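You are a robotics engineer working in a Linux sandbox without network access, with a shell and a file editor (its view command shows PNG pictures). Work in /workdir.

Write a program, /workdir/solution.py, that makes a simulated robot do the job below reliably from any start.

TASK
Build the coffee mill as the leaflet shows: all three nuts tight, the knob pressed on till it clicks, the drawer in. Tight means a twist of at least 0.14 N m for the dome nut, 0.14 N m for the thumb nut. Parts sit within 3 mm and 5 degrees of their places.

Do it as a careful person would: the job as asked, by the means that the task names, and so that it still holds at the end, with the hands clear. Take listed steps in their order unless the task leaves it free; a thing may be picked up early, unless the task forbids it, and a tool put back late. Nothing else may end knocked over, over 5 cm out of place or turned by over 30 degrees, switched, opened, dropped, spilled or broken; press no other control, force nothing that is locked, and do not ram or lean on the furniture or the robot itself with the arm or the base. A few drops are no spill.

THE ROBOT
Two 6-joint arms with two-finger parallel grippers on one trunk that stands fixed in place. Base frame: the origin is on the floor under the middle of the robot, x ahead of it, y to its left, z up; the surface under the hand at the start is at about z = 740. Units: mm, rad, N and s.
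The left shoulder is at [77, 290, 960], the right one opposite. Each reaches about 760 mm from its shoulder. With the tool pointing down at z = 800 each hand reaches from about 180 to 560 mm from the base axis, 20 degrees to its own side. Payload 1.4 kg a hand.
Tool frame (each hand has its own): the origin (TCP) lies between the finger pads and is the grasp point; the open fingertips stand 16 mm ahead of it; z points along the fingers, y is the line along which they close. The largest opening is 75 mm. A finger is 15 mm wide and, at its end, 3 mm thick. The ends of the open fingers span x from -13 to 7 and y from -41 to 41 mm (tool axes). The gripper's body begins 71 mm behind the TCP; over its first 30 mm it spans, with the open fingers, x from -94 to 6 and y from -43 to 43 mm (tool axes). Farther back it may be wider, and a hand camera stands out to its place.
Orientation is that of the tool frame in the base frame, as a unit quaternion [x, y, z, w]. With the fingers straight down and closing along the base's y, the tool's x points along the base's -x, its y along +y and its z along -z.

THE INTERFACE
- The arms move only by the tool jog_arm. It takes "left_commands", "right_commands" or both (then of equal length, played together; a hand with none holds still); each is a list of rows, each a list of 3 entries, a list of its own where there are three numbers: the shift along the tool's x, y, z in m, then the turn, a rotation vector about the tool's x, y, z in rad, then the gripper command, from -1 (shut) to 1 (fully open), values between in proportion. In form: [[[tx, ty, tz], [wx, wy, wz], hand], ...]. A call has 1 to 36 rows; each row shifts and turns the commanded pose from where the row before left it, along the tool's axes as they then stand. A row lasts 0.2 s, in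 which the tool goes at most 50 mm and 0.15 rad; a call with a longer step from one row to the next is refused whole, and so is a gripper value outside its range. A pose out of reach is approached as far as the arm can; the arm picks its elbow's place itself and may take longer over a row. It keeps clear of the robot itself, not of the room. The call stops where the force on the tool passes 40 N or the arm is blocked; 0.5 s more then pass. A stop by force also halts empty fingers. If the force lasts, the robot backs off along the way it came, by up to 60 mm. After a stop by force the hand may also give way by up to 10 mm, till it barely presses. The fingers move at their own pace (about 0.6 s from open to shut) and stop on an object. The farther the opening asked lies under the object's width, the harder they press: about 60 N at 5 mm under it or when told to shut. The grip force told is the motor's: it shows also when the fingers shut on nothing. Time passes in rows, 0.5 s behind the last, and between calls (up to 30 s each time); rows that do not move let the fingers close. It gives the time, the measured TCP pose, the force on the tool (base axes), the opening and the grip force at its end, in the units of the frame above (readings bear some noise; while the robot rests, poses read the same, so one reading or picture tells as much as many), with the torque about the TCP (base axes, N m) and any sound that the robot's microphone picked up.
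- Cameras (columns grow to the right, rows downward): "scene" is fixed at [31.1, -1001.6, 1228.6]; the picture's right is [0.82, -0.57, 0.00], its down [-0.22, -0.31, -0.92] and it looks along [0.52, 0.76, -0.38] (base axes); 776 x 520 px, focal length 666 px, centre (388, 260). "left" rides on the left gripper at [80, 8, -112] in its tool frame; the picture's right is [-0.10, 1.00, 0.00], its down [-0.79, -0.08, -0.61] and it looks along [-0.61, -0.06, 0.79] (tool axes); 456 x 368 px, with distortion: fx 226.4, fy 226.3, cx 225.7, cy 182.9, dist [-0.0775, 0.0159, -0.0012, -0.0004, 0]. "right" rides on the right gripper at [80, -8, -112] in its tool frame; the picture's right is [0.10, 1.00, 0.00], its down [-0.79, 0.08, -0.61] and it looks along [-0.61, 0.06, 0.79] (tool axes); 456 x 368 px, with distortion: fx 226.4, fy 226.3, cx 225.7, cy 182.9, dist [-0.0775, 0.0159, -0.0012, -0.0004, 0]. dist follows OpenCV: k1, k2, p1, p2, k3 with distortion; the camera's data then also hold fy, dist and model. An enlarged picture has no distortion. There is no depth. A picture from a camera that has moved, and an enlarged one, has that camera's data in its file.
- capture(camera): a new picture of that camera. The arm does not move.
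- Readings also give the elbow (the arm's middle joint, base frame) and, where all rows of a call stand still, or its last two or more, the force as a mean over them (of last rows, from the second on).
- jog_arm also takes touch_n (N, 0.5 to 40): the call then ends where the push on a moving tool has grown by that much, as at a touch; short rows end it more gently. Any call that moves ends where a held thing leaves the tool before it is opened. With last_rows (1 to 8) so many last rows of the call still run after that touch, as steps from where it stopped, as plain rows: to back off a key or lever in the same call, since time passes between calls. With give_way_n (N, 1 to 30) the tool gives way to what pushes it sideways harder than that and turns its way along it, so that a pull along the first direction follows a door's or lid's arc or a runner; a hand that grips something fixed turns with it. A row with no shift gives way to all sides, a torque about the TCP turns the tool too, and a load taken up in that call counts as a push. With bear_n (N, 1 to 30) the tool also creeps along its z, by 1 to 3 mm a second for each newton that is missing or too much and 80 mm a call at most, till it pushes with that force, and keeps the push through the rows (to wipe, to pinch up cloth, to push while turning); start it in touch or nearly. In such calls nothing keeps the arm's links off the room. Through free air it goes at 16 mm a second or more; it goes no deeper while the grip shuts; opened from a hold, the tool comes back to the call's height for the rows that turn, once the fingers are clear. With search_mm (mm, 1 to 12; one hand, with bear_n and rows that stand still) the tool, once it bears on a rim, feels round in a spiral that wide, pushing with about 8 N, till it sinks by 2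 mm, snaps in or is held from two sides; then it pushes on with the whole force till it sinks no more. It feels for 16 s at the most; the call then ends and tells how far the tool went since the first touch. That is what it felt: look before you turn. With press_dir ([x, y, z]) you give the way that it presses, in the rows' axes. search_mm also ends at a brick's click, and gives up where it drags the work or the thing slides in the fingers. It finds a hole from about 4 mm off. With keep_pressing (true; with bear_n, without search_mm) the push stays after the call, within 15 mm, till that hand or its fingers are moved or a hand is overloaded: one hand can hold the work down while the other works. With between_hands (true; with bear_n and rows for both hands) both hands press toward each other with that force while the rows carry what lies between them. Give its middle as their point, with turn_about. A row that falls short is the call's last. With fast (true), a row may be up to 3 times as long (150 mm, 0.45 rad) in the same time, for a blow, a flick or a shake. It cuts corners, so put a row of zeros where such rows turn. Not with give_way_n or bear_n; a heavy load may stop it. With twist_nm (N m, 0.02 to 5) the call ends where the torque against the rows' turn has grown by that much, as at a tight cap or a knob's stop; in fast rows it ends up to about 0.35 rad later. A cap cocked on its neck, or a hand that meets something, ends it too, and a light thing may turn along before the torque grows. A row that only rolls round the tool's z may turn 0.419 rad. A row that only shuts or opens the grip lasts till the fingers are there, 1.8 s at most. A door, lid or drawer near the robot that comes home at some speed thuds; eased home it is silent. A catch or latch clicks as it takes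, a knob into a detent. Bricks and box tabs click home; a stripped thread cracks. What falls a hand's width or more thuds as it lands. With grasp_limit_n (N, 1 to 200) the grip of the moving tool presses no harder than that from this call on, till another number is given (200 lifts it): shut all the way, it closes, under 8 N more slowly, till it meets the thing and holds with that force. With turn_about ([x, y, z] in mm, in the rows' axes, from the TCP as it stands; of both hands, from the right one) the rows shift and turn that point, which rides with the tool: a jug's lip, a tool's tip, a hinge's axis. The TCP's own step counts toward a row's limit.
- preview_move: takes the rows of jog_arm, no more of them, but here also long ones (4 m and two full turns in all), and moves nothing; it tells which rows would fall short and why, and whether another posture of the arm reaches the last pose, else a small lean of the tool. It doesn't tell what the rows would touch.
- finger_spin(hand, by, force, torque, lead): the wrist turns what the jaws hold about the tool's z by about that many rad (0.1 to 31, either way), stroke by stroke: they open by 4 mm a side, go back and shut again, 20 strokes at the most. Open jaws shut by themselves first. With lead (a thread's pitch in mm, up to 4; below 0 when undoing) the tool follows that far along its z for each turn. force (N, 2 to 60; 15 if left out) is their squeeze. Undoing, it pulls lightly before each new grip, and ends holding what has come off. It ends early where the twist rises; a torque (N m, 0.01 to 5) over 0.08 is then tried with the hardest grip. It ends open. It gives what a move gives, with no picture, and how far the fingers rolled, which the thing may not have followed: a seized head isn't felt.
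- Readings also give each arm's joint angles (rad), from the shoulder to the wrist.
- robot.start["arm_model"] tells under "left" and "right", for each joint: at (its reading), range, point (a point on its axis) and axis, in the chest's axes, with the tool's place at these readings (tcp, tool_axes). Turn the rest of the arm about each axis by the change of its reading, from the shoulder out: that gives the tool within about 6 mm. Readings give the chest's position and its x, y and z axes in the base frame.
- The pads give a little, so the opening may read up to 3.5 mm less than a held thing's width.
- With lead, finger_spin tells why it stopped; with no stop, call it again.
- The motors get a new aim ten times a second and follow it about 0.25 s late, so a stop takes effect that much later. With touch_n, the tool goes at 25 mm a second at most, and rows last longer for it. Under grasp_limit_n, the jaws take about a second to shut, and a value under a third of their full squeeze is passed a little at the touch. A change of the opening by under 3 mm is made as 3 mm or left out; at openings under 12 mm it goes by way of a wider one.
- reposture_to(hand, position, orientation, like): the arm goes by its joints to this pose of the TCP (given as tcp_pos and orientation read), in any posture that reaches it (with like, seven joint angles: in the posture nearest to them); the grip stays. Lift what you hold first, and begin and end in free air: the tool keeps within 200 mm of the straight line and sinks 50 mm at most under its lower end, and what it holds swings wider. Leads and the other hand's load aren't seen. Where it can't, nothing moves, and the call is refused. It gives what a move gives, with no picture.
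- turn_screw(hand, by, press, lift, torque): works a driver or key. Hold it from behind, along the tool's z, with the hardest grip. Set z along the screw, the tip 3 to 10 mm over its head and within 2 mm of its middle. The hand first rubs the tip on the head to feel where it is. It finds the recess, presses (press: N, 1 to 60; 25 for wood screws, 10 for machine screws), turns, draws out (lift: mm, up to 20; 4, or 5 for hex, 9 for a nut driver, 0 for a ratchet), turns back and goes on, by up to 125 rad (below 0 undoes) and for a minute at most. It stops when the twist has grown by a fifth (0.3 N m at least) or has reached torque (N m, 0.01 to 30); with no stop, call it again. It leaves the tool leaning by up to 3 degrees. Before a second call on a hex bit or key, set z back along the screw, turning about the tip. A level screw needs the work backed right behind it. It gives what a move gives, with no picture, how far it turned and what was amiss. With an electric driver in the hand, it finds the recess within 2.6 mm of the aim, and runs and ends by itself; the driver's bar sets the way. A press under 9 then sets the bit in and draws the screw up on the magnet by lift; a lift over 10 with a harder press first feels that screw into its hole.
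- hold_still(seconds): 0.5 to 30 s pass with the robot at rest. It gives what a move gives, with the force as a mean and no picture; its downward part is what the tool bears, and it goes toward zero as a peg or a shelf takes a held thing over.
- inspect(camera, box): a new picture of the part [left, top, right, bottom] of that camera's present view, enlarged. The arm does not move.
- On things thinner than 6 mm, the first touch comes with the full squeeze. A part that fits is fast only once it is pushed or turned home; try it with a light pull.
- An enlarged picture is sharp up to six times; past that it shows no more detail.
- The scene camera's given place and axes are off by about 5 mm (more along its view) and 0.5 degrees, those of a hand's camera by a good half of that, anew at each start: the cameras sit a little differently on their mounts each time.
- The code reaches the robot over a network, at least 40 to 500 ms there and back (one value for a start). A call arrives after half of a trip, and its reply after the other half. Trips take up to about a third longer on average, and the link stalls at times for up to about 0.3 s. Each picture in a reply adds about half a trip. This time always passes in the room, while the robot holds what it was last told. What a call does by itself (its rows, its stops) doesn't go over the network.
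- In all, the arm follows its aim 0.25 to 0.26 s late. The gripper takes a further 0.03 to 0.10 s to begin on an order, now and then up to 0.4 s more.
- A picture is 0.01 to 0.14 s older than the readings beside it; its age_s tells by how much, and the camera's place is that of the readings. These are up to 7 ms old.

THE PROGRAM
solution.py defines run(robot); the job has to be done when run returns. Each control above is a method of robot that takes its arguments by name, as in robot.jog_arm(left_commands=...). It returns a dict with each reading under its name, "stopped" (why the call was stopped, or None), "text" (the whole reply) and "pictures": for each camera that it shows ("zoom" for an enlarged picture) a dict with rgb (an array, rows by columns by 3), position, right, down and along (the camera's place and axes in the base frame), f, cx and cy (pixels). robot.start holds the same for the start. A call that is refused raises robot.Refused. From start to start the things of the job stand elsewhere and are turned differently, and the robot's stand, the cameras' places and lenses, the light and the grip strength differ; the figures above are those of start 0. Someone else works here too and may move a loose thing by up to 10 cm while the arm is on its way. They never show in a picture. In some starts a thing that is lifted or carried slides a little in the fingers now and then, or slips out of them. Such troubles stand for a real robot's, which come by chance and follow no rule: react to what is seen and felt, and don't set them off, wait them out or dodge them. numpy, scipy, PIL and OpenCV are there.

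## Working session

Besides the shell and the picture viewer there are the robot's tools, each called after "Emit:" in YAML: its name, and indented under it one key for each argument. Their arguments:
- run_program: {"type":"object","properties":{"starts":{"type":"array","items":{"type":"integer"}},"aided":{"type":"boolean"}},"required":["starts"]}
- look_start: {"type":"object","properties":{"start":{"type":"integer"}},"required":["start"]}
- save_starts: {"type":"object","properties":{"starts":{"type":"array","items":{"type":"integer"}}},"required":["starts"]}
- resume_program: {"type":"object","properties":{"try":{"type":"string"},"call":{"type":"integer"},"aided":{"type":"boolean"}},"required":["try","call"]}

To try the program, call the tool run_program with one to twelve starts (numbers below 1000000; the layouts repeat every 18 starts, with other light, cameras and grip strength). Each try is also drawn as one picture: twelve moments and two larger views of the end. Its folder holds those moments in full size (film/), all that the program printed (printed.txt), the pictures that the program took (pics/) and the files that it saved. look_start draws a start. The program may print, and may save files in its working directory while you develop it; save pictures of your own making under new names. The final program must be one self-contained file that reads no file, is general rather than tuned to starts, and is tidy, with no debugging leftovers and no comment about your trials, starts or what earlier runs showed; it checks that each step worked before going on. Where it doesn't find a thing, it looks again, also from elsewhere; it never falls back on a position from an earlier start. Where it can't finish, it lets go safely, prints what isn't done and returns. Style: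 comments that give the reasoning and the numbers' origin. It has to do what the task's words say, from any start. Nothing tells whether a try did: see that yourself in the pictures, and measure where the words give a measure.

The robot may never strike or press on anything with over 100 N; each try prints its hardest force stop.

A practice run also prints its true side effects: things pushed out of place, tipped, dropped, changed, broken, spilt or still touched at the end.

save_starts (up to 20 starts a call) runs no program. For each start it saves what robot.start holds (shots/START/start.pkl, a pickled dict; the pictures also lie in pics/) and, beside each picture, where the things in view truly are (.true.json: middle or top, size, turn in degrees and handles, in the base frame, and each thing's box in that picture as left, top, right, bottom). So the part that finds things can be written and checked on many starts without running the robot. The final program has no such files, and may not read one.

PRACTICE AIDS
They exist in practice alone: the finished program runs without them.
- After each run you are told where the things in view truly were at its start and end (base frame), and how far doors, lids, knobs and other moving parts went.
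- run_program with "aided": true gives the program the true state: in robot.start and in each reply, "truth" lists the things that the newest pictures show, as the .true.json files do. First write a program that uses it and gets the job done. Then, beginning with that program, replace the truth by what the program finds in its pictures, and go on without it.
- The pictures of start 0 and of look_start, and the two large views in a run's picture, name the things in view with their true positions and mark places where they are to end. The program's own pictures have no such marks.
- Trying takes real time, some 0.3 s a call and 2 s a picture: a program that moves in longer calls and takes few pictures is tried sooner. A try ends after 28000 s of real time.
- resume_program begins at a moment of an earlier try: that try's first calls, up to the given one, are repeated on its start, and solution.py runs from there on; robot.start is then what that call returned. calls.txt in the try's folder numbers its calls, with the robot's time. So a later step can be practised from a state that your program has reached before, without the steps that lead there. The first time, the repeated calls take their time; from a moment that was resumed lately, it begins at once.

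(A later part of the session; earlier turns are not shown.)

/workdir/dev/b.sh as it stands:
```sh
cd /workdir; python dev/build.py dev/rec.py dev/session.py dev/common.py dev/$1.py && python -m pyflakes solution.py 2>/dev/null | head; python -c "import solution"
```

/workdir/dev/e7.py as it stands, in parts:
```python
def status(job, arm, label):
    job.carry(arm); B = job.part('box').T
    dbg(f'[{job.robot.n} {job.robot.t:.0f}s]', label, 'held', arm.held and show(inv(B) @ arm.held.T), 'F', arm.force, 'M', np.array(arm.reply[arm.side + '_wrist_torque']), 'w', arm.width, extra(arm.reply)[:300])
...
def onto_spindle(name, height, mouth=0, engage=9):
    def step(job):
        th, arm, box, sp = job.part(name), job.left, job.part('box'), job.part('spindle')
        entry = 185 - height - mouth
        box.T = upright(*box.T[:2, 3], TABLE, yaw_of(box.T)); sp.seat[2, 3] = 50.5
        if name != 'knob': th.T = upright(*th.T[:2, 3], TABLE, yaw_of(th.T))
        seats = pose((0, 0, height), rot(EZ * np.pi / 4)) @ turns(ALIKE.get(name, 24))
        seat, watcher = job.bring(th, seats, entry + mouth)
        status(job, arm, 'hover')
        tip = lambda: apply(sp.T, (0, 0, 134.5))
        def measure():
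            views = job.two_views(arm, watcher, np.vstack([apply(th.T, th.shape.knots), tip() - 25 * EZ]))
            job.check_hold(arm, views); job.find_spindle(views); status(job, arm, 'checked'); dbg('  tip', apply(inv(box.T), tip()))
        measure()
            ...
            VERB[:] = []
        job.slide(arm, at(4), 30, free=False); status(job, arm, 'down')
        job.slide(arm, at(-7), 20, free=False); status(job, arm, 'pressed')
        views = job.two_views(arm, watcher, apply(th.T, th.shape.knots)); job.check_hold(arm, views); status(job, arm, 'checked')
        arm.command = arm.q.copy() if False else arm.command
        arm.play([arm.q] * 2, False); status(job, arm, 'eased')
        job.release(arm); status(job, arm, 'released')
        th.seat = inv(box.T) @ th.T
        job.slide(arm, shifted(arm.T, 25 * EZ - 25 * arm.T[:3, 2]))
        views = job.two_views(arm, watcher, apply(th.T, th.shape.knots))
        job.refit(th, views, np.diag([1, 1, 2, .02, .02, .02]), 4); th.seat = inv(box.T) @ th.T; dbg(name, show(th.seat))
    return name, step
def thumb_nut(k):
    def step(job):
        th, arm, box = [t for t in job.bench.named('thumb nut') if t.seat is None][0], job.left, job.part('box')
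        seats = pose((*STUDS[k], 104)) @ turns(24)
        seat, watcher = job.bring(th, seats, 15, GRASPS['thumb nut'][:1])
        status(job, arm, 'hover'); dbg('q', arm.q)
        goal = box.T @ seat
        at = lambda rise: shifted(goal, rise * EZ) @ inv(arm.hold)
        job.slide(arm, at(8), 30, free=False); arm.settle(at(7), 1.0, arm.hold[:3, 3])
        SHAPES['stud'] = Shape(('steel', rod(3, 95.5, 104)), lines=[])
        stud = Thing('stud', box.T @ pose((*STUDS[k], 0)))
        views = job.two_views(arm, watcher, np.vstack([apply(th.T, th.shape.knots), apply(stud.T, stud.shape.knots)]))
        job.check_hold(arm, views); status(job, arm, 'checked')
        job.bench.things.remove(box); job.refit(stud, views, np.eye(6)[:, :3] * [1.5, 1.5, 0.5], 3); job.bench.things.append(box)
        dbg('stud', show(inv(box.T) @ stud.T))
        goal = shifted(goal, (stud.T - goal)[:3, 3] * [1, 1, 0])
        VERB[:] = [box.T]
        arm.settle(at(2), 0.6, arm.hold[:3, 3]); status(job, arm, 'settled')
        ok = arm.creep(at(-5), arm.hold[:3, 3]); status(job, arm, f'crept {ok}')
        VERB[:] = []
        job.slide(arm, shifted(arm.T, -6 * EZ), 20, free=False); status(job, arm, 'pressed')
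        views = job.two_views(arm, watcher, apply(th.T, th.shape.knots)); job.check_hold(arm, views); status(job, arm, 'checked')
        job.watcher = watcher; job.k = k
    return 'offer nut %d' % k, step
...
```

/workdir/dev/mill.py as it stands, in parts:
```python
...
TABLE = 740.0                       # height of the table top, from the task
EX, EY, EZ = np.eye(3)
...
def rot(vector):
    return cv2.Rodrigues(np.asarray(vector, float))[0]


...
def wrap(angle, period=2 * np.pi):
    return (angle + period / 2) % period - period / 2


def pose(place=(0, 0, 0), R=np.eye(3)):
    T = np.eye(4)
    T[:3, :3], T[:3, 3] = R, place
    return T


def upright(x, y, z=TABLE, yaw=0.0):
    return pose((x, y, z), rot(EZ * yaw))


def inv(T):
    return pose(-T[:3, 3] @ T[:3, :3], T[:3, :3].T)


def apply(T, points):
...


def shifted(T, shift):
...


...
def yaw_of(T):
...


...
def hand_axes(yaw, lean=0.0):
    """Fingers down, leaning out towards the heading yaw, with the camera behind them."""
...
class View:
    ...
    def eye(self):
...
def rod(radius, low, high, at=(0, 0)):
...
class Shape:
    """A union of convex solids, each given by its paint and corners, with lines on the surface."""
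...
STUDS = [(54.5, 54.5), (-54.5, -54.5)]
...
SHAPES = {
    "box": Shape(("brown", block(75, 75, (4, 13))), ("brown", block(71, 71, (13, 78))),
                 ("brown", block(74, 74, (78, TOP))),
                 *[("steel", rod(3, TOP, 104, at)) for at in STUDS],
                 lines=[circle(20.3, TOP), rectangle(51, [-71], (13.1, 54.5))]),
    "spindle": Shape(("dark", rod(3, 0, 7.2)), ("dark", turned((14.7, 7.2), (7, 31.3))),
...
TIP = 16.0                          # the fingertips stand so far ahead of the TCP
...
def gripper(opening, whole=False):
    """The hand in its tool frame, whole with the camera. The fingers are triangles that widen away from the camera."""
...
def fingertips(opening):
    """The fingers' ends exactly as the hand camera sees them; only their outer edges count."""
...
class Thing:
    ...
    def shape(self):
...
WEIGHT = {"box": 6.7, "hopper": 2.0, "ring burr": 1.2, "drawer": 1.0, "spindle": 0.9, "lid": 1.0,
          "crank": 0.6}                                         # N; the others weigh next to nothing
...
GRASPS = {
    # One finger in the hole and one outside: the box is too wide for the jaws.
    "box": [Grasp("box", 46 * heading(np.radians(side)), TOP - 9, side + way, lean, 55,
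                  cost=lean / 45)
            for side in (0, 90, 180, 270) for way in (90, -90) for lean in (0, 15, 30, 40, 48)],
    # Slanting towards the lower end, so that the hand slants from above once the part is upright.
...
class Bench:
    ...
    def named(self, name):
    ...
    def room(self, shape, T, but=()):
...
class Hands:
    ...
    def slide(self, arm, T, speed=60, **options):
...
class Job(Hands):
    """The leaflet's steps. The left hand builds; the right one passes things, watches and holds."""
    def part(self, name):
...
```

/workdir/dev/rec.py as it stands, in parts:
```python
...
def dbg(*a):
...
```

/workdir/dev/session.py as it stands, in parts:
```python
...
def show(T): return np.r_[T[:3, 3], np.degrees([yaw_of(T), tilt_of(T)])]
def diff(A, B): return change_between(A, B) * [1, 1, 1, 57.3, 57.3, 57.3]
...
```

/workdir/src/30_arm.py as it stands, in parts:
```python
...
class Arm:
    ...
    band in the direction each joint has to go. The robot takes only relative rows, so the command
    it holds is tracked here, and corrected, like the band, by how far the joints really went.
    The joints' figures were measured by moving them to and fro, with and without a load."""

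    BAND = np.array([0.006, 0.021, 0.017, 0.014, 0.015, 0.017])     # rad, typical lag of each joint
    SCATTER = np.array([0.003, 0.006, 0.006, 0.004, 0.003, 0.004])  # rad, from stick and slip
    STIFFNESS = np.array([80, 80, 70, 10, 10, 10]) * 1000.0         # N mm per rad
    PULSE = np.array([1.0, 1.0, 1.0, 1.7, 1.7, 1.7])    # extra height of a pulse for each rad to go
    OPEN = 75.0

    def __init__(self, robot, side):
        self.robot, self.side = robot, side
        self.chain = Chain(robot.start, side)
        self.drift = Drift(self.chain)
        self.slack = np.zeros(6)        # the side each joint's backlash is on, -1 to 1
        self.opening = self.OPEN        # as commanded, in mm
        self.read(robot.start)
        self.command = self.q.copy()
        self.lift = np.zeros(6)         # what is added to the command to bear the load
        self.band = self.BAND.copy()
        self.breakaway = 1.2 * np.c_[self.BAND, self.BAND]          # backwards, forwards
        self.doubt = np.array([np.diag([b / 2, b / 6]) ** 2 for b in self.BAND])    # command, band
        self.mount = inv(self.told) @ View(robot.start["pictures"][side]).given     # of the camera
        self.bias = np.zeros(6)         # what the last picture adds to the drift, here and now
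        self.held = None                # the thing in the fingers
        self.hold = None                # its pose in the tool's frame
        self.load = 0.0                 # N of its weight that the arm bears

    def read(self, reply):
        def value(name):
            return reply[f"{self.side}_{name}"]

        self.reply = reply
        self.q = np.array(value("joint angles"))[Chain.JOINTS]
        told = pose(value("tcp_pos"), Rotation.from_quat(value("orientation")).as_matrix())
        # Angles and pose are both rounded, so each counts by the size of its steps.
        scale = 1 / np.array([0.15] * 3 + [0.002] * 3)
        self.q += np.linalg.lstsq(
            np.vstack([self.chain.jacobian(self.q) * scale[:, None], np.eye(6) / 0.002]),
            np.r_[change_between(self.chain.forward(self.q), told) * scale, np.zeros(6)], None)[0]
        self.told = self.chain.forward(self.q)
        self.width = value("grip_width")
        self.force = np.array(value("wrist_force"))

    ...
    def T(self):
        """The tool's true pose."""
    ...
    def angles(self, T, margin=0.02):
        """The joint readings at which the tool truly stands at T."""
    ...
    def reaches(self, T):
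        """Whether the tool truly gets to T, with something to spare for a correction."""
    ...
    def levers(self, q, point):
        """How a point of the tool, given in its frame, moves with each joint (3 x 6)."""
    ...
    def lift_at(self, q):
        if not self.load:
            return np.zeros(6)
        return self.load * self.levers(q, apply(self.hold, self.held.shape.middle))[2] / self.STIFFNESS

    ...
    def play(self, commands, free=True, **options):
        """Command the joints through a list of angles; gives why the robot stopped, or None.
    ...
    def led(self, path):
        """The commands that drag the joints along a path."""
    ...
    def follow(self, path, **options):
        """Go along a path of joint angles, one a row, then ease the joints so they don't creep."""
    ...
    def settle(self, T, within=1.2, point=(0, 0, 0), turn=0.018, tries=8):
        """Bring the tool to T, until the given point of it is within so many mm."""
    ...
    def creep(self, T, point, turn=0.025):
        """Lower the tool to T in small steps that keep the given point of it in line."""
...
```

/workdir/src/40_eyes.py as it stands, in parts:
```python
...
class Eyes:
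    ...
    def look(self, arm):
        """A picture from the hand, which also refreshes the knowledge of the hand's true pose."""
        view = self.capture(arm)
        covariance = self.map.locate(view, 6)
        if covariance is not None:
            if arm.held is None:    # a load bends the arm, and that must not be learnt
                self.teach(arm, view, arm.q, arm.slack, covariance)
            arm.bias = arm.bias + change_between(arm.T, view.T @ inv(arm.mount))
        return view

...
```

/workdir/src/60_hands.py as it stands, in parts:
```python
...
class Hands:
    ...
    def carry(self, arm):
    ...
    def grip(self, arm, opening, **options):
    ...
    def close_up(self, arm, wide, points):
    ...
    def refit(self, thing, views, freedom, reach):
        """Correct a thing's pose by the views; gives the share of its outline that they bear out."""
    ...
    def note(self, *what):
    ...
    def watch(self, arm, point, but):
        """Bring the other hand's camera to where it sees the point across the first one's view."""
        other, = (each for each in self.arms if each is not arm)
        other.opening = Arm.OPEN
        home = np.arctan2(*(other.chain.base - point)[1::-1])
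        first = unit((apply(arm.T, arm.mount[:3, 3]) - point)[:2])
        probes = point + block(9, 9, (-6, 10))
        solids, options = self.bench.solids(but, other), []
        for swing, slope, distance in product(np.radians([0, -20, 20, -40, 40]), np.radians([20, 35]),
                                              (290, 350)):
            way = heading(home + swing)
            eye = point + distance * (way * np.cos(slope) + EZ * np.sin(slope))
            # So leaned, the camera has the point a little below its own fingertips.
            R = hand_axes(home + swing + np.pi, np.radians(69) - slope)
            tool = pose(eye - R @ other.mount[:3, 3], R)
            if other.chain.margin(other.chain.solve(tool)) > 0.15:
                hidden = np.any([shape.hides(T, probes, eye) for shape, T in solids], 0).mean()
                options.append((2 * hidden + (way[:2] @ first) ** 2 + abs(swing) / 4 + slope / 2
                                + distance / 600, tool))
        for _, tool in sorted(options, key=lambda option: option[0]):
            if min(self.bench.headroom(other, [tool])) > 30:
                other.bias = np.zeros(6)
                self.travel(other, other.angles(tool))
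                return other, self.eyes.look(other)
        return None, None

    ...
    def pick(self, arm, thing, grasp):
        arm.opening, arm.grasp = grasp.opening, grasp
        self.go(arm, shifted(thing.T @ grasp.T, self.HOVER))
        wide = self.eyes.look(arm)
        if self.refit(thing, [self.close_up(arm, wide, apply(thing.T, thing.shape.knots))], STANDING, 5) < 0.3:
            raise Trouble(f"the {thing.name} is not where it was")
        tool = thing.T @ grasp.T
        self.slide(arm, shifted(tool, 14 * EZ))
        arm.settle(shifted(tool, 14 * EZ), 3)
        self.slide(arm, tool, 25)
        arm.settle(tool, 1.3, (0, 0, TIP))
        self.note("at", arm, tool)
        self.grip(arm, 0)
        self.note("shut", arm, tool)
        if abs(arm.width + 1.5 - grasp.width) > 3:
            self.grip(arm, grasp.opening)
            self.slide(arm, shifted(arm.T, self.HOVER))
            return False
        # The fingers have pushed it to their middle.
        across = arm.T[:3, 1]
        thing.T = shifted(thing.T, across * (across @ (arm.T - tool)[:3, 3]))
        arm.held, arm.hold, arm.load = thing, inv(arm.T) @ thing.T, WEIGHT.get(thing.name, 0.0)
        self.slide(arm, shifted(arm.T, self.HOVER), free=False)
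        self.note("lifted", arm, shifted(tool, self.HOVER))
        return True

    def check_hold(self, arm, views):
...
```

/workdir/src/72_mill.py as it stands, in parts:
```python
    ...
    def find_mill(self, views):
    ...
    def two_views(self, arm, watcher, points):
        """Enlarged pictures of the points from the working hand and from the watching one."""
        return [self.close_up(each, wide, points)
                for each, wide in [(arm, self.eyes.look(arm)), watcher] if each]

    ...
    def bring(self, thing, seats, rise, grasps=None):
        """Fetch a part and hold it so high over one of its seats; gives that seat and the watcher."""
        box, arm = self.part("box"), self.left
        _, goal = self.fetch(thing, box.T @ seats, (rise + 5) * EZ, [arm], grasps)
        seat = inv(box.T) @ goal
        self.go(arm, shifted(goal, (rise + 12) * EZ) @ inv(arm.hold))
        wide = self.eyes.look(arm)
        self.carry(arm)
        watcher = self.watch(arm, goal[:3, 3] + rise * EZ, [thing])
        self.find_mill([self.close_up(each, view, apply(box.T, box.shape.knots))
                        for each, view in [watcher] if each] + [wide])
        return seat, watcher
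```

```bash
cd /workdir && cat runs/018_start7/out.txt | cut -c1-260
```

```text
resumed from /workdir/runs/017_start7/ck_0208_ring_burr.pkl
[208 316s] plan hopper 10 16 direct (np.float64(1.28), 'left', 14, array([567.53, 453.44, 740.  , -98.87,   0.  ]), '->', array([ 347.64,   93.68,  828.  , -125.24,    0.  ])) cpu 1
Traceback (most recent call last):
  File "solution.py", line 1685, in run
    f(job); checkpoint(job, n)
    ~^^^^^
  File "solution.py", line 1707, in step
    seat, watcher = job.bring(th, seats, entry + mouth)
                    ~~~~~~~~~^^^^^^^^^^^^^^^^^^^^^^^^^^
  File "solution.py", line 1554, in bring
    _, goal = self.fetch(thing, box.T @ seats, (rise + 5) * EZ, [arm], grasps)
              ~~~~~~~~~~^^^^^^^^^^^^^^^^^^^^^^^^^^^^^^^^^^^^^^^^^^^^^^^^^^^^^^
  File "solution.py", line 1414, in fetch
    if self.pick(arm, thing, grasp):
       ~~~~~~~~~^^^^^^^^^^^^^^^^^^^
  File "solution.py", line 1432, in pick
    self.go(arm, shifted(thing.T @ grasp.T, self.HOVER))
    ~~~~~~~^^^^^^^^^^^^^^^^^^^^^^^^^^^^^^^^^^^^^^^^^^^^^
  File "solution.py", line 1277, in go
    self.travel(arm, arm.angles(T))
    ~~~~~~~~~~~^^^^^^^^^^^^^^^^^^^^
  File "solution.py", line 1267, in travel
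    stopped = arm.follow(arm.sweep_to(self.bench.route(arm, q), 0.6 if arm.load > 3 else 1))
                                      ~~~~~~~~~~~~~~~~^^^^^^^^
  File "solution.py", line 1189, in route
    raise Trouble(f"the {arm.side} hand finds no free way")
millmod.Trouble: the left hand finds no free way
```

```bash
cd /workdir && python - <<'EOF'
s=open('/workdir/dev/e7.py').read()
s=s.replace("        job.slide(arm, shifted(arm.T, 25 * EZ - 25 * arm.T[:3, 2]))\n","        job.slide(arm, at(entry + mouth + 5))\n")
s=s.replace("        entry = 185 - height - mouth\n","        entry = 185 - height - mouth\n        if name == 'hopper': job.slide(arm, shifted(arm.T, 70 * EZ))\n")
open('/workdir/dev/e7.py','w').write(s)
EOF
sh dev/b.sh e7
```

```text
(no output)
```

Emit:
resume_program:
  try: "017_start7"
  call: 208
  aided: true

```text
start 7: the program ran to its end; ended at 576 s after 126 calls; force stops 0; side effects: none; picture: runs/019_start7/film.png
truly, at the start (base frame, mm): mill box middle [542.0, 114.0, 792.0], turned -156.0 degrees; burr spindle middle [321.0, 416.0, 749.0], turned 124.0 degrees; ring burr middle [317.0, 269.0, 756.0], turned 11.0 degrees; mill hopper middle [566.0, 450.0, 771.0], turned 81.0 degrees; hopper lid middle [363.0, 526.0, 748.0], turned 166.0 degrees; spacer sleeve middle [488.0, 302.0, 746.0], turned 36.0 degrees; grind setting ring middle [374.0, -39.0, 744.0], turned 65.0 degrees; mill crank middle [412.0, -155.0, 752.0], turned 141.0 degrees; grounds drawer middle [569.0, -87.0, 760.0], turned -93.0 degrees; thumb nut middle [382.0, 119.0, 746.0], turned 59.0 degrees; thumb nut middle [337.0, 132.0, 746.0], turned 69.0 degrees; dome nut middle [302.0, -209.0, 749.0], turned 65.0 degrees; crank knob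 middle [389.0, -268.0, 753.0], turned 171.0 degrees
truly, at the end (base frame, mm): mill box middle [353.0, 112.0, 792.0], turned -158.0 degrees; burr spindle middle [352.0, 113.0, 858.0], turned 127.0 degrees; ring burr middle [354.0, 113.0, 824.0], turned -112.0 degrees; mill hopper middle [353.0, 113.0, 860.0], turned 67.0 degrees; hopper lid middle [363.0, 526.0, 748.0], turned 166.0 degrees; spacer sleeve middle [488.0, 302.0, 746.0], turned 36.0 degrees; grind setting ring middle [374.0, -39.0, 744.0], turned 65.0 degrees; mill crank middle [412.0, -155.0, 752.0], turned 141.0 degrees; grounds drawer middle [569.0, -87.0, 760.0], turned -93.0 degrees; thumb nut middle [322.0, 42.0, 848.0], turned 177.0 degrees; thumb nut middle [420.0, 386.0, 746.0], turned 119.0 degrees; dome nut middle [302.0, -209.0, 749.0], turned 65.0 degrees; crank knob middle [389.0, -268.0, 753.0], turned 171.0 degrees
```

```bash
cd /workdir && cat runs/019_start7/out.txt | cut -c1-260
```

```text
resumed from /workdir/runs/017_start7/ck_0208_ring_burr.pkl
[209 319s] plan hopper 10 16 direct (np.float64(1.28), 'left', 14, array([567.53, 453.44, 740.  , -98.87,   0.  ]), '->', array([ 347.64,   93.68,  828.  , -125.24,    0.  ])) cpu 1
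[213 331s] refit hopper 0.66 [-0.02 -0.22  0.    0.    0.   -0.2 ] at [567.51 453.22 740.   -99.08   0.  ] snap 1
[222 343s] at left [0.19 0.33 0.06 0.53 0.07 0.22] F [-1.5 -0.4 -0.6] w 38.1 
[223 344s] shut left [0.28 0.17 0.27 0.39 0.08 0.21] F [-2.2 -1.4  0.6] w 19.2 
[224 346s] lifted left [-1.96 -0.92 -5.61  0.12  0.85  0.15] F [-0.7 -0.5 -3. ] w 19.2 
[229 357s] refit box 0.26 [ 0.22 -5.7   0.    0.    0.    2.76] at [ 347.86   87.97  740.   -167.48    0.  ] snap 2
[229 357s] hover held [  2.56  -1.41 193.97  44.89   0.61] F [ 0.2 -0.2 -1.6] M [ 0.02  0.03 -0.03] w 19.2 
[232 357s] refit hopper 0.38 [ 0.4   0.05 -0.07  0.01 -0.09  0.1 ] at [ 345.25   94.66  933.73 -125.24    0.56] snap 4
[232 357s] refit spindle 0.56 [ 0.    0.    0.   -1.34 -0.83 -0.  ] at [347.92  93.65 790.5  129.82   1.45] snap 6
[232 357s] checked held [  2.19  -1.37 193.73  45.     0.56] F [ 0.2 -0.2 -1.6] M [ 0.02  0.03 -0.03] w 19.2 
  tip [ -0.08  -3.32 184.96]
[241 369s] settled held [ -2.93  -0.79 152.43  45.02   0.75] F [-0.8  0.   2.1] M [0.01 0.01 0.  ] w 19.2 
[244 369s] refit hopper 0.36 [ 0.22 -0.18 -0.63  0.3   0.16  0.03] at [ 350.39   94.15  892.39 -125.25    0.61] snap 8
[244 369s] refit spindle 0.66 [0.   0.   0.   0.68 2.38 0.  ] at [347.92  93.65 790.5  129.82   2.18] snap 10
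[244 369s] checked held [ -2.79   0.   152.39  44.99   0.61] F [-0.8  0.   2.1] M [0.01 0.01 0.  ] w 19.2 
  tip [ -5.31  -0.8  184.9 ]
[252 381s] settled held [ -9.88   3.26 152.25  44.98   1.47] F [-0.4 -0.6  3.6] M [-0.02 -0.04 -0.03] w 19.2 
     nudge [ 2.69  2.79 -9.35 32.62  1.85  2.36] [ -8.3    1.02 152.35  45.07   0.61] [ 0.  -0.7  1.1]
     nudge [ 0.   -0.47  0.   13.55 -6.18  0.  ] [ -6.53   1.06 152.53  44.9    0.4 ] [-0.3 -0.2  0.7]
     nudge [ 0.    0.23  0.    9.23 -0.83  0.  ] [ -6.18   1.   152.58  44.89   0.39] [-0.7  1.3  0.5]
[255 384s] crept False held [ -6.18   1.   152.58  44.89   0.39] F [-0.7  1.3  0.5] M [ 0.02 -0.05  0.  ] w 19.2 
[256 387s] down held [  1.46  -4.48 105.41  45.26   1.06] F [-0.5 -0.7 -2.3] M [-0.04 -0.05 -0.03] w 19.2 
[259 387s] refit hopper 0.4 [ 0.02  0.08  0.33 -0.17 -0.11 -0.07] at [ 346.08   99.6   845.07 -124.84    1.03] snap 12
[259 387s] refit box 0.28 [ 0.52 -2.57  0.    0.    0.    2.77] at [ 348.16   91.11  740.   -167.47    0.  ] snap 14
[259 387s] checked held [  0.53  -6.11 105.07  45.41   1.03] F [-0.5 -0.7 -2.3] M [-0.04 -0.05 -0.03] w 19.2 
     nudge [  4.29  -0.88  -4.6  -11.11   0.57  -1.8 ] [  0.99  -3.66 106.62  45.16   0.55] [ 0.4 -0.9 -2.4]
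     nudge [  1.4    5.97  -4.82 -10.9   -0.67  -1.2 ] [  0.93  -3.67 104.16  45.17   0.85] [ 0.5 -0.3  0.2]
     nudge [ 1.42 -2.55 -3.91 -8.65 -0.84 -1.23] [  0.62  -3.39 105.48  45.     0.65] [-0.5 -0.2 -0.8]
     nudge [ 1.15  1.2  -3.76 -8.89 -0.44  1.55] [ -0.23  -1.81 102.67  44.96   0.69] [ 1.7 -0.7 -1.5]
     nudge [ 0.21 -9.39 -3.57  0.81  0.36  0.84] [  1.86  -4.26 104.79  45.05   0.97] [-0.1 -0.1 -2.3]
     nudge [  1.2    0.06  -3.44 -13.92   0.2    0.3 ] [  1.79  -4.23 104.8   45.05   0.96] [ 0.   0.  -1.8]
     nudge [  1.25  -0.04  -3.33 -13.77   0.18   0.35] [  0.52  -2.64 105.51  45.01   0.56] [ 1.2 -0.8 -1.7]
[267 396s] settled held [  0.52  -2.64 105.51  45.01   0.56] F [ 1.2 -0.8 -1.7] M [ 0.01  0.02 -0.02] w 19.2 
     nudge [  0.     4.47   0.   -11.38  -3.22   0.  ] [ -0.33  -1.43 102.41  45.01   0.65] [ 2.  -0.7 -0.6]
     nudge [  1.92  -4.89  12.4  -18.95   1.76   1.04] [ -0.08  -1.51 100.92  45.13   0.31] [ 1.2  1.3 -1.7]
     nudge [ 0.    3.58  0.   -7.06 -1.24  0.  ] [-0.41 -1.41 97.75 45.1   0.55] [ 2.5 -1.2 -1.1]
[270 399s] crept True held [-0.41 -1.41 97.75 45.1   0.55] F [ 2.5 -1.2 -1.1] M [-0.04 -0.01  0.07] w 19.2 
[271 401s] down held [-0.74 -1.59 88.47 45.15  0.39] F [ 0.8 -0.6 -1.4] M [-0.08  0.03 -0.01] w 19.2 
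[272 402s] pressed held [-0.84 -0.3  88.04 45.1   0.51] F [-1.1  1.5  5.6] M [ 0.    0.2  -0.08] w 19.2 
[275 402s] refit hopper 0.4 [-0.58  0.12  0.05  0.17  0.61  0.02] at [ 348.14   94.71  828.49 -125.08    0.13] snap 16
[275 402s] checked held [-0.66 -0.93 88.49 45.17  0.13] F [-1.1  1.5  5.6] M [ 0.    0.2  -0.08] w 19.2 
[276 404s] eased held [-0.73 -1.13 88.67 45.18  0.17] F [0.3 1.1 1.4] M [-0.03  0.04 -0.04] w 19.2 
[278 406s] released held None F [0.6 0.7 1.6] M [-0.02 -0.01 -0.02] w 38.3 
[282 409s] refit hopper 0.43 [-0.17 -0.47 -0.41 -0.2  -0.08  0.02] at [ 348.12   94.81  828.11 -125.04    0.18] snap 18
hopper [-0.66 -1.03 88.11 45.2   0.18]
== checkpoint hopper: call 283 t=411.1 cpu=4
[283 411s] plan thumb nut 4 1 direct (np.float64(0.62), 'left', 0, array([421.75, 299.71, 740.08,   0.42,   0.02]), '->', array([303.17,  30.73, 844.  , -80.24,   0.  ])) cpu 4
[287 420s] refit thumb nut 0.86 [-0.13  0.21  0.   -0.    0.   -0.76] at [421.62 299.91 740.08  -0.34   0.02] snap 20
[295 431s] at left [-0.93 -0.36 -0.01 -0.46 -0.08  0.12] F [-1.3  0.3 -0.1] w 38.3 
[296 432s] shut left [-0.78 -0.39 -0.01 -0.43 -0.13  0.13] F [-0.2  0.7  0.3] w 18.4 
[297 434s] lifted left [-3.75  0.26 -2.75 -0.49  0.66  0.18] F [ 1.6 -0.8 -0.1] w 18.4 
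[302 446s] refit box 0.34 [ 2.32  2.37  0.    0.    0.   -0.28] at [ 349.97   96.04  740.   -170.52    0.  ] snap 21
[302 446s] hover held [ 59.6   57.07 131.31  90.8    0.28] F [ 0.8 -1.4  0.3] M [0.05 0.05 0.02] w 18.4 
q [ 0.84  0.58  1.44  1.21  1.49 -0.51]
[308 451s] refit thumb nut 0.83 [-0.12 -0.19 -0.09 -0.09 -0.03 -0.02] at [305.41  33.61 850.88 -80.9    0.72] snap 23
[308 451s] checked held [ 54.23  54.25 110.88  89.62   0.72] F [ 0.4 -0.7 -0.1] M [0.03 0.03 0.01] w 18.4 
[308 451s] refit stud 0.71 [-0.21 -0.76 -0.19  0.    0.    0.  ] at [ 304.97   32.56  739.81 -170.52    0.  ] snap 25
stud [54.83 55.21 -0.19  0.    0.  ]
     nudge [ 0.   13.27  0.   -7.56 -5.56  0.  ] [ 54.93  56.75 105.94  89.62   0.65] [-0.2 -0.2 -1.1]
     nudge [0.   0.68 0.   4.55 4.95 0.  ] [ 54.76  55.63 106.11  89.62   0.41] [-0.6  0.   0. ]
[310 454s] settled held [ 54.76  55.63 106.11  89.62   0.41] F [-0.6  0.   0. ] M [ 0.01 -0.01 -0.03] w 18.4 
     nudge [ 0.    5.72  0.   -1.03  0.89  0.  ] [ 54.46  56.01 105.23  89.62   0.44] [ 1.1 -0.3 -0.1]
     nudge [0.   3.92 0.   1.66 0.66 0.  ] [ 55.1   55.1  104.77  89.63   0.13] [ 0.3  0.3 -0.6]
     nudge [ 0.    5.44  0.   -3.4   0.86  0.  ] [ 55.19  55.86 103.78  89.7    0.25] [ 0.6  0.  -1.3]
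     nudge [ 0.    4.31  0.   -0.61  3.5   0.  ] [ 55.48  55.41 102.5   89.69   0.1 ] [-1.9  0.6  0. ]
     nudge [ 0.    4.28  0.   -2.68  3.48  0.  ] [ 55.43  55.44 102.5   89.68   0.1 ] [-2.5 -0.2 -0.3]
     nudge [ 0.    4.47  0.   -2.57  3.34  0.  ] [ 55.35  55.45 102.4   89.71   0.1 ] [-2.2 -0.7  1.1]
     nudge [ 0.    4.79  0.   -2.53  3.03  0.  ] [ 55.34  55.51 102.39  89.71   0.1 ] [-2.5  0.   0.7]
[317 461s] crept False held [ 55.34  55.51 102.39  89.71   0.1 ] F [-2.5  0.   0.7] M [-0.02 -0.24  0.  ] w 18.4 
[318 462s] pressed held [ 55.43  55.48 102.16  89.69   0.11] F [ 0.7 -1.9  6.7] M [-0.04 -0.08 -0.04] w 18.4 
[321 462s] refit thumb nut 0.8 [ 0.01 -0.26 -0.18  0.05  0.06  0.01] at [304.62  32.13 843.27 -80.86   0.23] snap 27
[321 462s] checked held [ 55.25  55.58 103.27  89.66   0.23] F [ 0.7 -1.9  6.7] M [-0.04 -0.08 -0.04] w 18.4 
== checkpoint offer nut 0: call 322 t=464.1 cpu=6
[323 560s] spun held [ 23.32  48.95 132.68   9.6    0.8 ] F [-1.5 -1.3  3.6] M [0.13 0.03 0.03] w 74.8 stopped: the force on the tool changed by as much as was asked; the commanded pose is now the measured one | fingers rolled: 3.892 | strokes: 4
stopped: the force on the tool changed by as much as was asked; the commanded pose is now the measured one | fingers rolled: 3.892 | strokes: 4
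q [ 0.79  0.42  1.68  1.12  1.49 -1.98] [336.44  44.29 891.41  19.2  179.08]
[325 566s] spun held [ 23.36  48.5  132.87   9.6    0.8 ] F [-1.1  0.8 -0.8] M [ 0.01  0.01 -0.01] w 0.0 fingers rolled: 0.0 | strokes: 0 | stopped: the jaws are shut, and hold nothing
fingers rolled: 0.0 | strokes: 0 | stopped: the jaws are shut, and hold nothing
q [ 0.79  0.42  1.68  1.12  1.49 -1.98] [336.34  44.69 891.59  19.21 179.03]
[327 568s] spun held [ 23.26  48.53 132.97   9.61   0.8 ] F [-0.7  0.6  0.3] M [ 0.03 -0.02 -0.04] w 0.0 fingers rolled: 0.0 | strokes: 0 | stopped: the jaws are shut, and hold nothing
fingers rolled: 0.0 | strokes: 0 | stopped: the jaws are shut, and hold nothing
q [ 0.79  0.42  1.68  1.12  1.49 -1.98] [336.45  44.67 891.7   19.22 179.02]
[329 571s] spun held [ 23.19  48.64 133.07   9.61   0.8 ] F [-1.2  0.6 -0.3] M [ 0.01 -0.02  0.  ] w 0.0 fingers rolled: 0.0 | strokes: 0 | stopped: the jaws are shut, and hold nothing
fingers rolled: 0.0 | strokes: 0 | stopped: the jaws are shut, and hold nothing
q [ 0.79  0.42  1.68  1.12  1.49 -1.98] [336.54  44.58 891.8   19.22 179.03]
[331 573s] spun held [ 23.09  48.65 133.08   9.61   0.79] F [-1.   0.7  0.3] M [ 0.   -0.03  0.02] w 0.0 fingers rolled: 0.0 | strokes: 0 | stopped: the jaws are shut, and hold nothing
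fingers rolled: 0.0 | strokes: 0 | stopped: the jaws are shut, and hold nothing
q [ 0.79  0.42  1.68  1.12  1.49 -1.98] [336.63  44.59 891.81  19.22 179.04]
== checkpoint spin: call 334 t=576.3 cpu=6
```

```bash
cd /workdir && d=runs/019_start7/snaps; python dev/mont.py v/a.png 4 450 $d/002* $d/004* $d/005* $d/008* $d/009* $d/011* $d/012* $d/013* $d/023* $d/024* $d/028* $d/029*; cat runs/019_start7/calls.txt | tail -14 | cut -c1-200
```

```text
321 462.9 s inspect
322 464.1 s hold_still
323 559.5 s finger_spin
324 559.6 s inspect
325 566.3 s finger_spin
326 566.4 s inspect
327 568.5 s finger_spin
328 568.6 s inspect
329 570.8 s finger_spin
330 570.9 s inspect
331 573.1 s finger_spin
332 573.2 s inspect
333 575.2 s jog_arm
334 576.3 s hold_still
```

View /workdir/v/a.png

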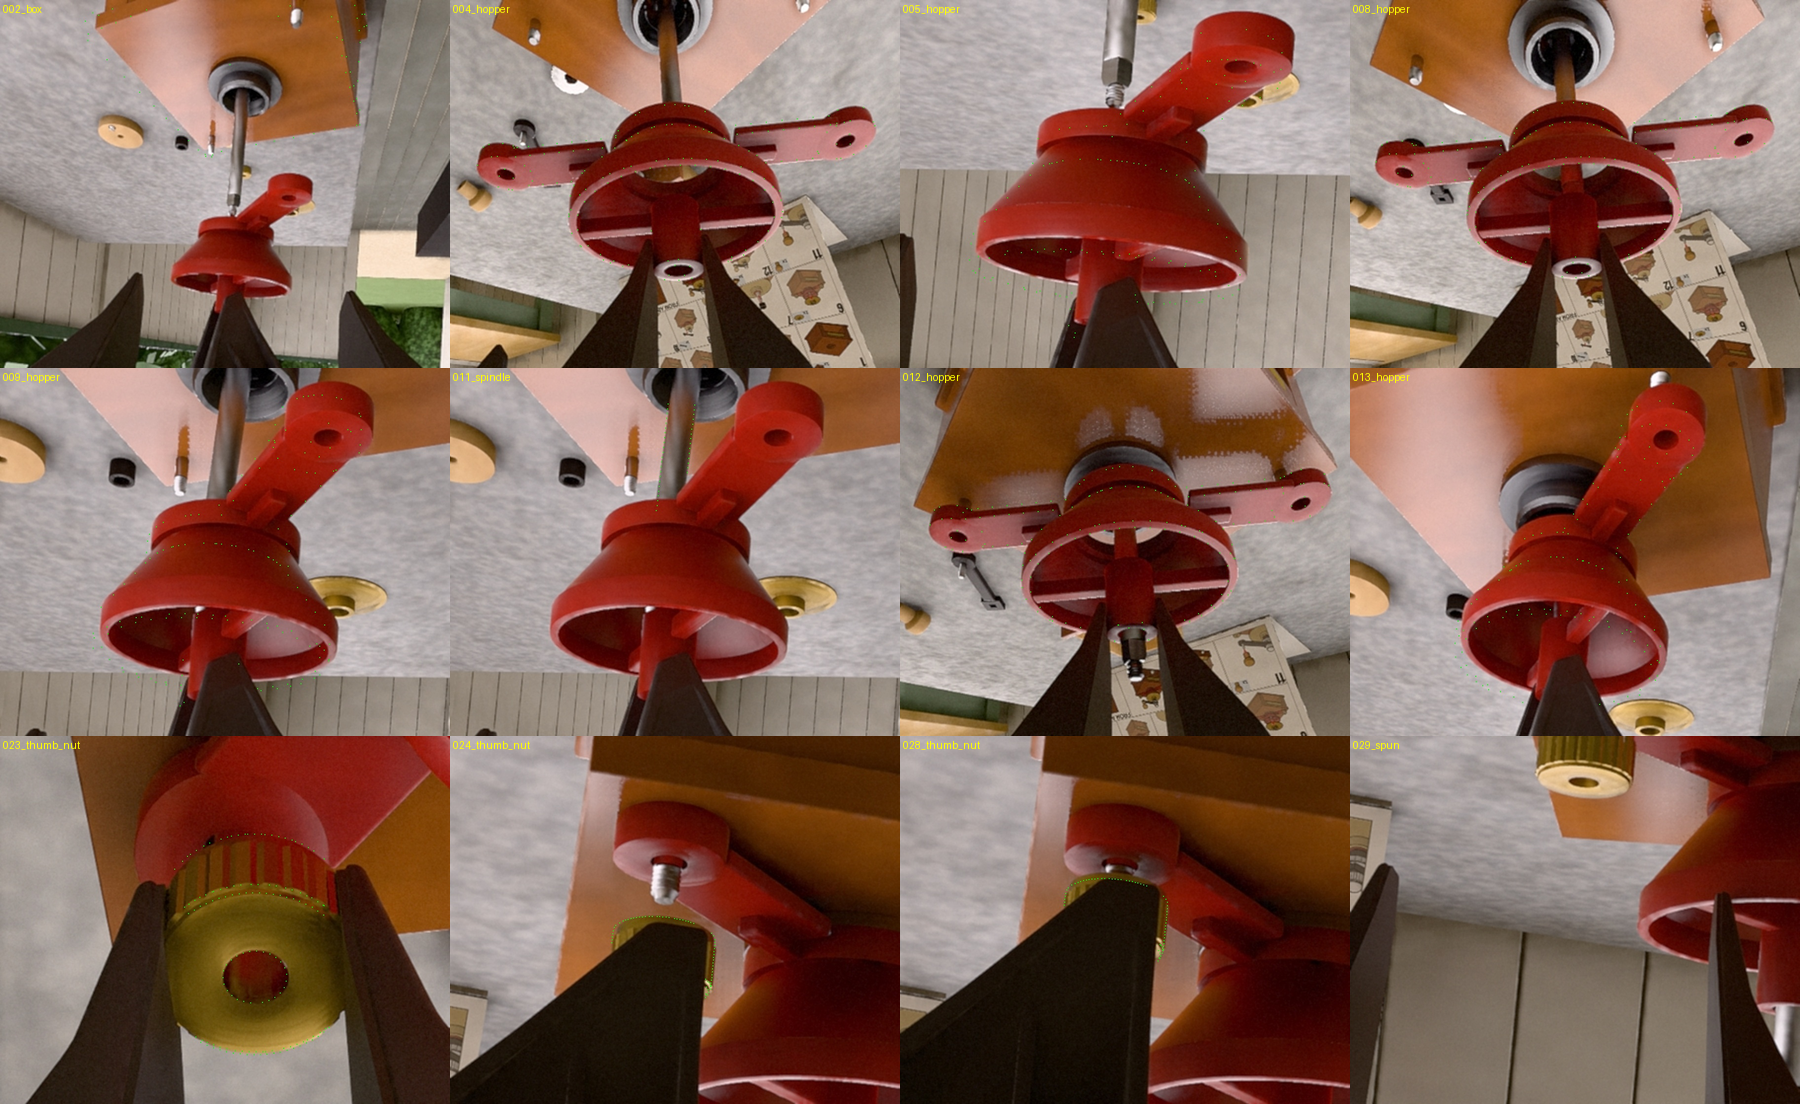

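```bash
cd /workdir
python - <<'EOF'
s=open('/workdir/src/60_hands.py').read()
s=s.replace('''np.radians([20, 35]),
                                              (290, 350)):''','''np.radians([20, 30, 40]),
                                              (260, 320)):''')
s=s.replace('''            # So leaned, the camera has the point a little below its own fingertips.
            R = hand_axes(home + swing + np.pi, np.radians(69) - slope)''','''            # So leaned, the camera looks straight at the point and has much table below it.
            R = hand_axes(home + swing + np.pi, np.radians(53) - slope)''')
s=s.replace("                return other, self.eyes.look(other)\n        return None, None","                return other\n        return None")
s=s.replace("        arm.held, arm.hold, arm.load = thing, inv(arm.T) @ thing.T, WEIGHT.get(thing.name, 0.0)\n","        arm.held, arm.hold, arm.load = thing, inv(arm.T) @ thing.T, WEIGHT.get(thing.name, 0.0)\n        arm.load_point = apply(arm.hold, thing.shape.middle)\n")
open('/workdir/src/60_hands.py','w').write(s)
s=open('/workdir/src/30_arm.py').read()
s=s.replace('''        if not self.load:
            return np.zeros(6)
        return self.load * self.levers(q, apply(self.hold, self.held.shape.middle))[2] / self.STIFFNESS''','''        return self.load * self.levers(q, self.load_point)[2] / self.STIFFNESS''')
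s=s.replace("        self.load = 0.0                 # N of its weight that the arm bears\n","        self.load = 0.0                 # N that the arm bears, or below 0 presses down with\n")
s=s.replace("    OPEN = 75.0\n","    OPEN = 75.0\n    load_point = np.zeros(3)        # where the load acts, in the tool's frame\n")
s=s.replace('''        self.force = np.array(value("wrist_force"))''','''        self.force, self.torque = np.array(value("wrist_force")), np.array(value("wrist_torque"))''')
open('/workdir/src/30_arm.py','w').write(s)
s=open('/workdir/src/40_eyes.py').read()
s=s.replace("        if covariance is not None:\n            if arm.held","        view.located = covariance is not None\n        if view.located:\n            if arm.held")
open('/workdir/src/40_eyes.py','w').write(s)
s=open('/workdir/src/72_mill.py').read()
s=s.replace('''        return [self.close_up(each, wide, points)
                for each, wide in [(arm, self.eyes.look(arm)), watcher] if each]''','''        wides = [(each, self.eyes.look(each)) for each in (arm, watcher) if each]
        self.note("located", [wide.located for _, wide in wides])
        return [self.close_up(each, wide, points) for each, wide in wides]''')
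s=s.replace('''        wide = self.eyes.look(arm)
        self.carry(arm)
        watcher = self.watch(arm, goal[:3, 3] + rise * EZ, [thing])
        self.find_mill([self.close_up(each, view, apply(box.T, box.shape.knots))
                        for each, view in [watcher] if each] + [wide])
''','''        watcher = self.watch(arm, goal[:3, 3] + rise * EZ, [thing])
        self.find_mill(self.two_views(arm, watcher, apply(box.T, box.shape.knots)))
''')
open('/workdir/src/72_mill.py','w').write(s)
s=open('/workdir/dev/e7.py').read()
i=s.index('def thumb_nut(k)')
s=s[:i]+'''def sweep_range(job, arm, axis, but, heights):
    grasp = GRASPS['thumb nut'][0]
    out = np.arctan2(*(axis[:3, 3] - arm.chain.base)[1::-1])
    yaws = out + np.radians(np.arange(-150, 151, 5))
    def free(yaw):
        tools = [upright(*axis[:2, 3], z, yaw) @ grasp.T for z in heights]
        return all(arm.reaches(T) and job.bench.room(gripper(36, True), T, but) > 2 for T in tools)
    runs = [list(run) for ok, run in groupby(yaws, free) if ok]
    run = max(runs, key=len)
    return run[-1], run[0]
def thumb_nut(k):
    def step(job):
        th, arm, box = [t for t in job.bench.named('thumb nut') if t.seat is None][0], job.left, job.part('box')
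        job.slide(arm, shifted(arm.T, 5 * EZ))
        job.span = sweep_range(job, arm, box.T @ pose((*STUDS[k], 0)), [th], (TABLE + 96.5, TABLE + 104)); dbg('span', np.degrees(job.span))
        seats = pose((*STUDS[k], 104), rot(EZ * (job.span[0] - yaw_of(box.T))))[None]
        seat, watcher = job.bring(th, seats, 15, GRASPS['thumb nut'][:1])
        status(job, arm, 'hover'); dbg('q', arm.q)
        goal = box.T @ seat
        at = lambda rise: shifted(goal, rise * EZ) @ inv(arm.hold)
        job.slide(arm, at(8), 30, free=False); arm.settle(at(7), 1.0, arm.hold[:3, 3])
        SHAPES['stud'] = Shape(('steel', rod(3, 95.5, 104)), lines=[])
        stud = Thing('stud', box.T @ pose((*STUDS[k], 0)))
        views = job.two_views(arm, watcher, np.vstack([apply(th.T, th.shape.knots), apply(stud.T, stud.shape.knots)]))
        job.check_hold(arm, views); status(job, arm, 'checked')
        job.bench.things.remove(box); job.refit(stud, views, np.eye(6)[:, :3] * [1.5, 1.5, 0.5], 3); job.bench.things.append(box)
        dbg('stud', show(inv(box.T) @ stud.T))
        goal = shifted(goal, (stud.T - goal)[:3, 3] * [1, 1, 0])
        arm.settle(at(2), 0.6, arm.hold[:3, 3]); status(job, arm, 'settled')
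        ok = arm.creep(at(-1), arm.hold[:3, 3]); status(job, arm, f'crept {ok}')
        job.watcher = watcher; job.k = k
    return 'offer nut %d' % k, step
def arc(arm, start, centre, angle, drop=0.0, step=0.12):
    n = int(abs(angle) / step) + 3
    speeds = np.minimum(np.minimum(np.arange(n), np.arange(n)[::-1]) * 0.4 + 0.3, 1); parts = np.cumsum(speeds) / speeds.sum()
    return [arm.angles(shifted(pose(centre, rot(EZ * angle * p)) @ pose(-centre) @ start, -EZ * drop * p), 0.0) for p in parts]
def spin(job):
    arm, watcher = job.left, job.watcher; th = arm.held; first, last = job.span
    grasp = GRASPS['thumb nut'][0]
    for k in range(30):
        job.carry(arm); centre = th.T[:3, 3].copy() if k == 0 else centre
        arm.load = -3.0 if k < 3 else -1.0
        arm.play([arm.command] * 2, False)
        path = arc(arm, arm.T, centre, last - first, (first - last) / 6.28)
        cmds = arm.led(path)
        stopped = arm.play([*cmds, cmds[-1], cmds[-1]], False, twist_nm=0.12)
        status(job, arm, f'stroke {k} lag {(path[-1] - arm.q) * 1000}')
        arm.load = 0.0
        if stopped: break
        arm.play([arm.q] * 2, False); job.carry(arm)
        job.grip(arm, 36); arm.held = None
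        th.T = upright(*centre[:2], th.T[2, 3], first)
        tool = shifted(th.T @ grasp.T, 1.5 * EZ)
        arm.follow(arc(arm, shifted(upright(*centre[:2], th.T[2, 3], last) @ grasp.T, 1.5 * EZ), centre, first - last))
        dbg('   back', diff(tool, arm.T))
        if k % 3 == 0:
            views = job.two_views(arm, watcher, apply(th.T, th.shape.knots))
            job.refit(th, views, np.eye(6)[:, :3] * 2, 3); centre = th.T[:3, 3].copy(); dbg('   nut', show(inv(job.part('box').T) @ th.T))
            tool = shifted(th.T @ grasp.T, 1.5 * EZ)
        arm.settle(tool, 2.0, (0, 0, TIP), 0.03)
        job.grip(arm, 0, grasp_limit_n=12); arm.held, arm.hold = th, inv(arm.T) @ th.T
    job.centre = centre
def tighten(job):
    arm = job.left
    job.grip(arm, 0, grasp_limit_n=200); status(job, arm, 'gripped'); y0 = yaw_of(arm.T)
    for k in range(14):
        arm.play([arm.command + np.eye(6)[5] * 0.012 * arm.chain.sense] * 3, False); status(job, arm, f'twist {1000 * wrap(yaw_of(arm.T) - y0):.0f}')
STEPS = [('box', Job.set_box), ('spindle', None), onto_spindle('ring burr', 67.2, 10, 5), onto_spindle('hopper', 88, 32.5), thumb_nut(0), ('spin', spin), ('tighten', tighten)]
'''
open('/workdir/dev/e7.py','w').write(s)
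EOF
sh dev/b.sh e7
```

```text
(no output)
```

Emit:
resume_program:
  try: "019_start7"
  call: 283
  aided: true

```text
start 7: the program ran to its end; ended at 774 s after 155 calls; force stops 0; side effects: cm nut0 is still touched; picture: runs/020_start7/film.png
truly, at the start (base frame, mm): mill box middle [542.0, 114.0, 792.0], turned -156.0 degrees; burr spindle middle [321.0, 416.0, 749.0], turned 124.0 degrees; ring burr middle [317.0, 269.0, 756.0], turned 11.0 degrees; mill hopper middle [566.0, 450.0, 771.0], turned 81.0 degrees; hopper lid middle [363.0, 526.0, 748.0], turned 166.0 degrees; spacer sleeve middle [488.0, 302.0, 746.0], turned 36.0 degrees; grind setting ring middle [374.0, -39.0, 744.0], turned 65.0 degrees; mill crank middle [412.0, -155.0, 752.0], turned 141.0 degrees; grounds drawer middle [569.0, -87.0, 760.0], turned -93.0 degrees; thumb nut middle [382.0, 119.0, 746.0], turned 59.0 degrees; thumb nut middle [337.0, 132.0, 746.0], turned 69.0 degrees; dome nut middle [302.0, -209.0, 749.0], turned 65.0 degrees; crank knob middle [389.0, -268.0, 753.0], turned 171.0 degrees
truly, at the end (base frame, mm): mill box middle [348.0, 92.0, 792.0], turned -170.0 degrees; burr spindle middle [348.0, 92.0, 858.0], turned 117.0 degrees; ring burr middle [349.0, 92.0, 825.0], turned -123.0 degrees; mill hopper middle [348.0, 92.0, 860.0], turned 55.0 degrees; hopper lid middle [363.0, 526.0, 748.0], turned 166.0 degrees; spacer sleeve middle [488.0, 302.0, 746.0], turned 36.0 degrees; grind setting ring middle [374.0, -39.0, 744.0], turned 65.0 degrees; mill crank middle [412.0, -155.0, 752.0], turned 141.0 degrees; grounds drawer middle [569.0, -87.0, 760.0], turned -93.0 degrees; thumb nut middle [304.0, 30.0, 842.0],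 turned 24.0 degrees; thumb nut middle [420.0, 386.0, 746.0], turned 119.0 degrees; dome nut middle [302.0, -209.0, 749.0], turned 65.0 degrees; crank knob middle [389.0, -268.0, 753.0], turned 171.0 degrees
```

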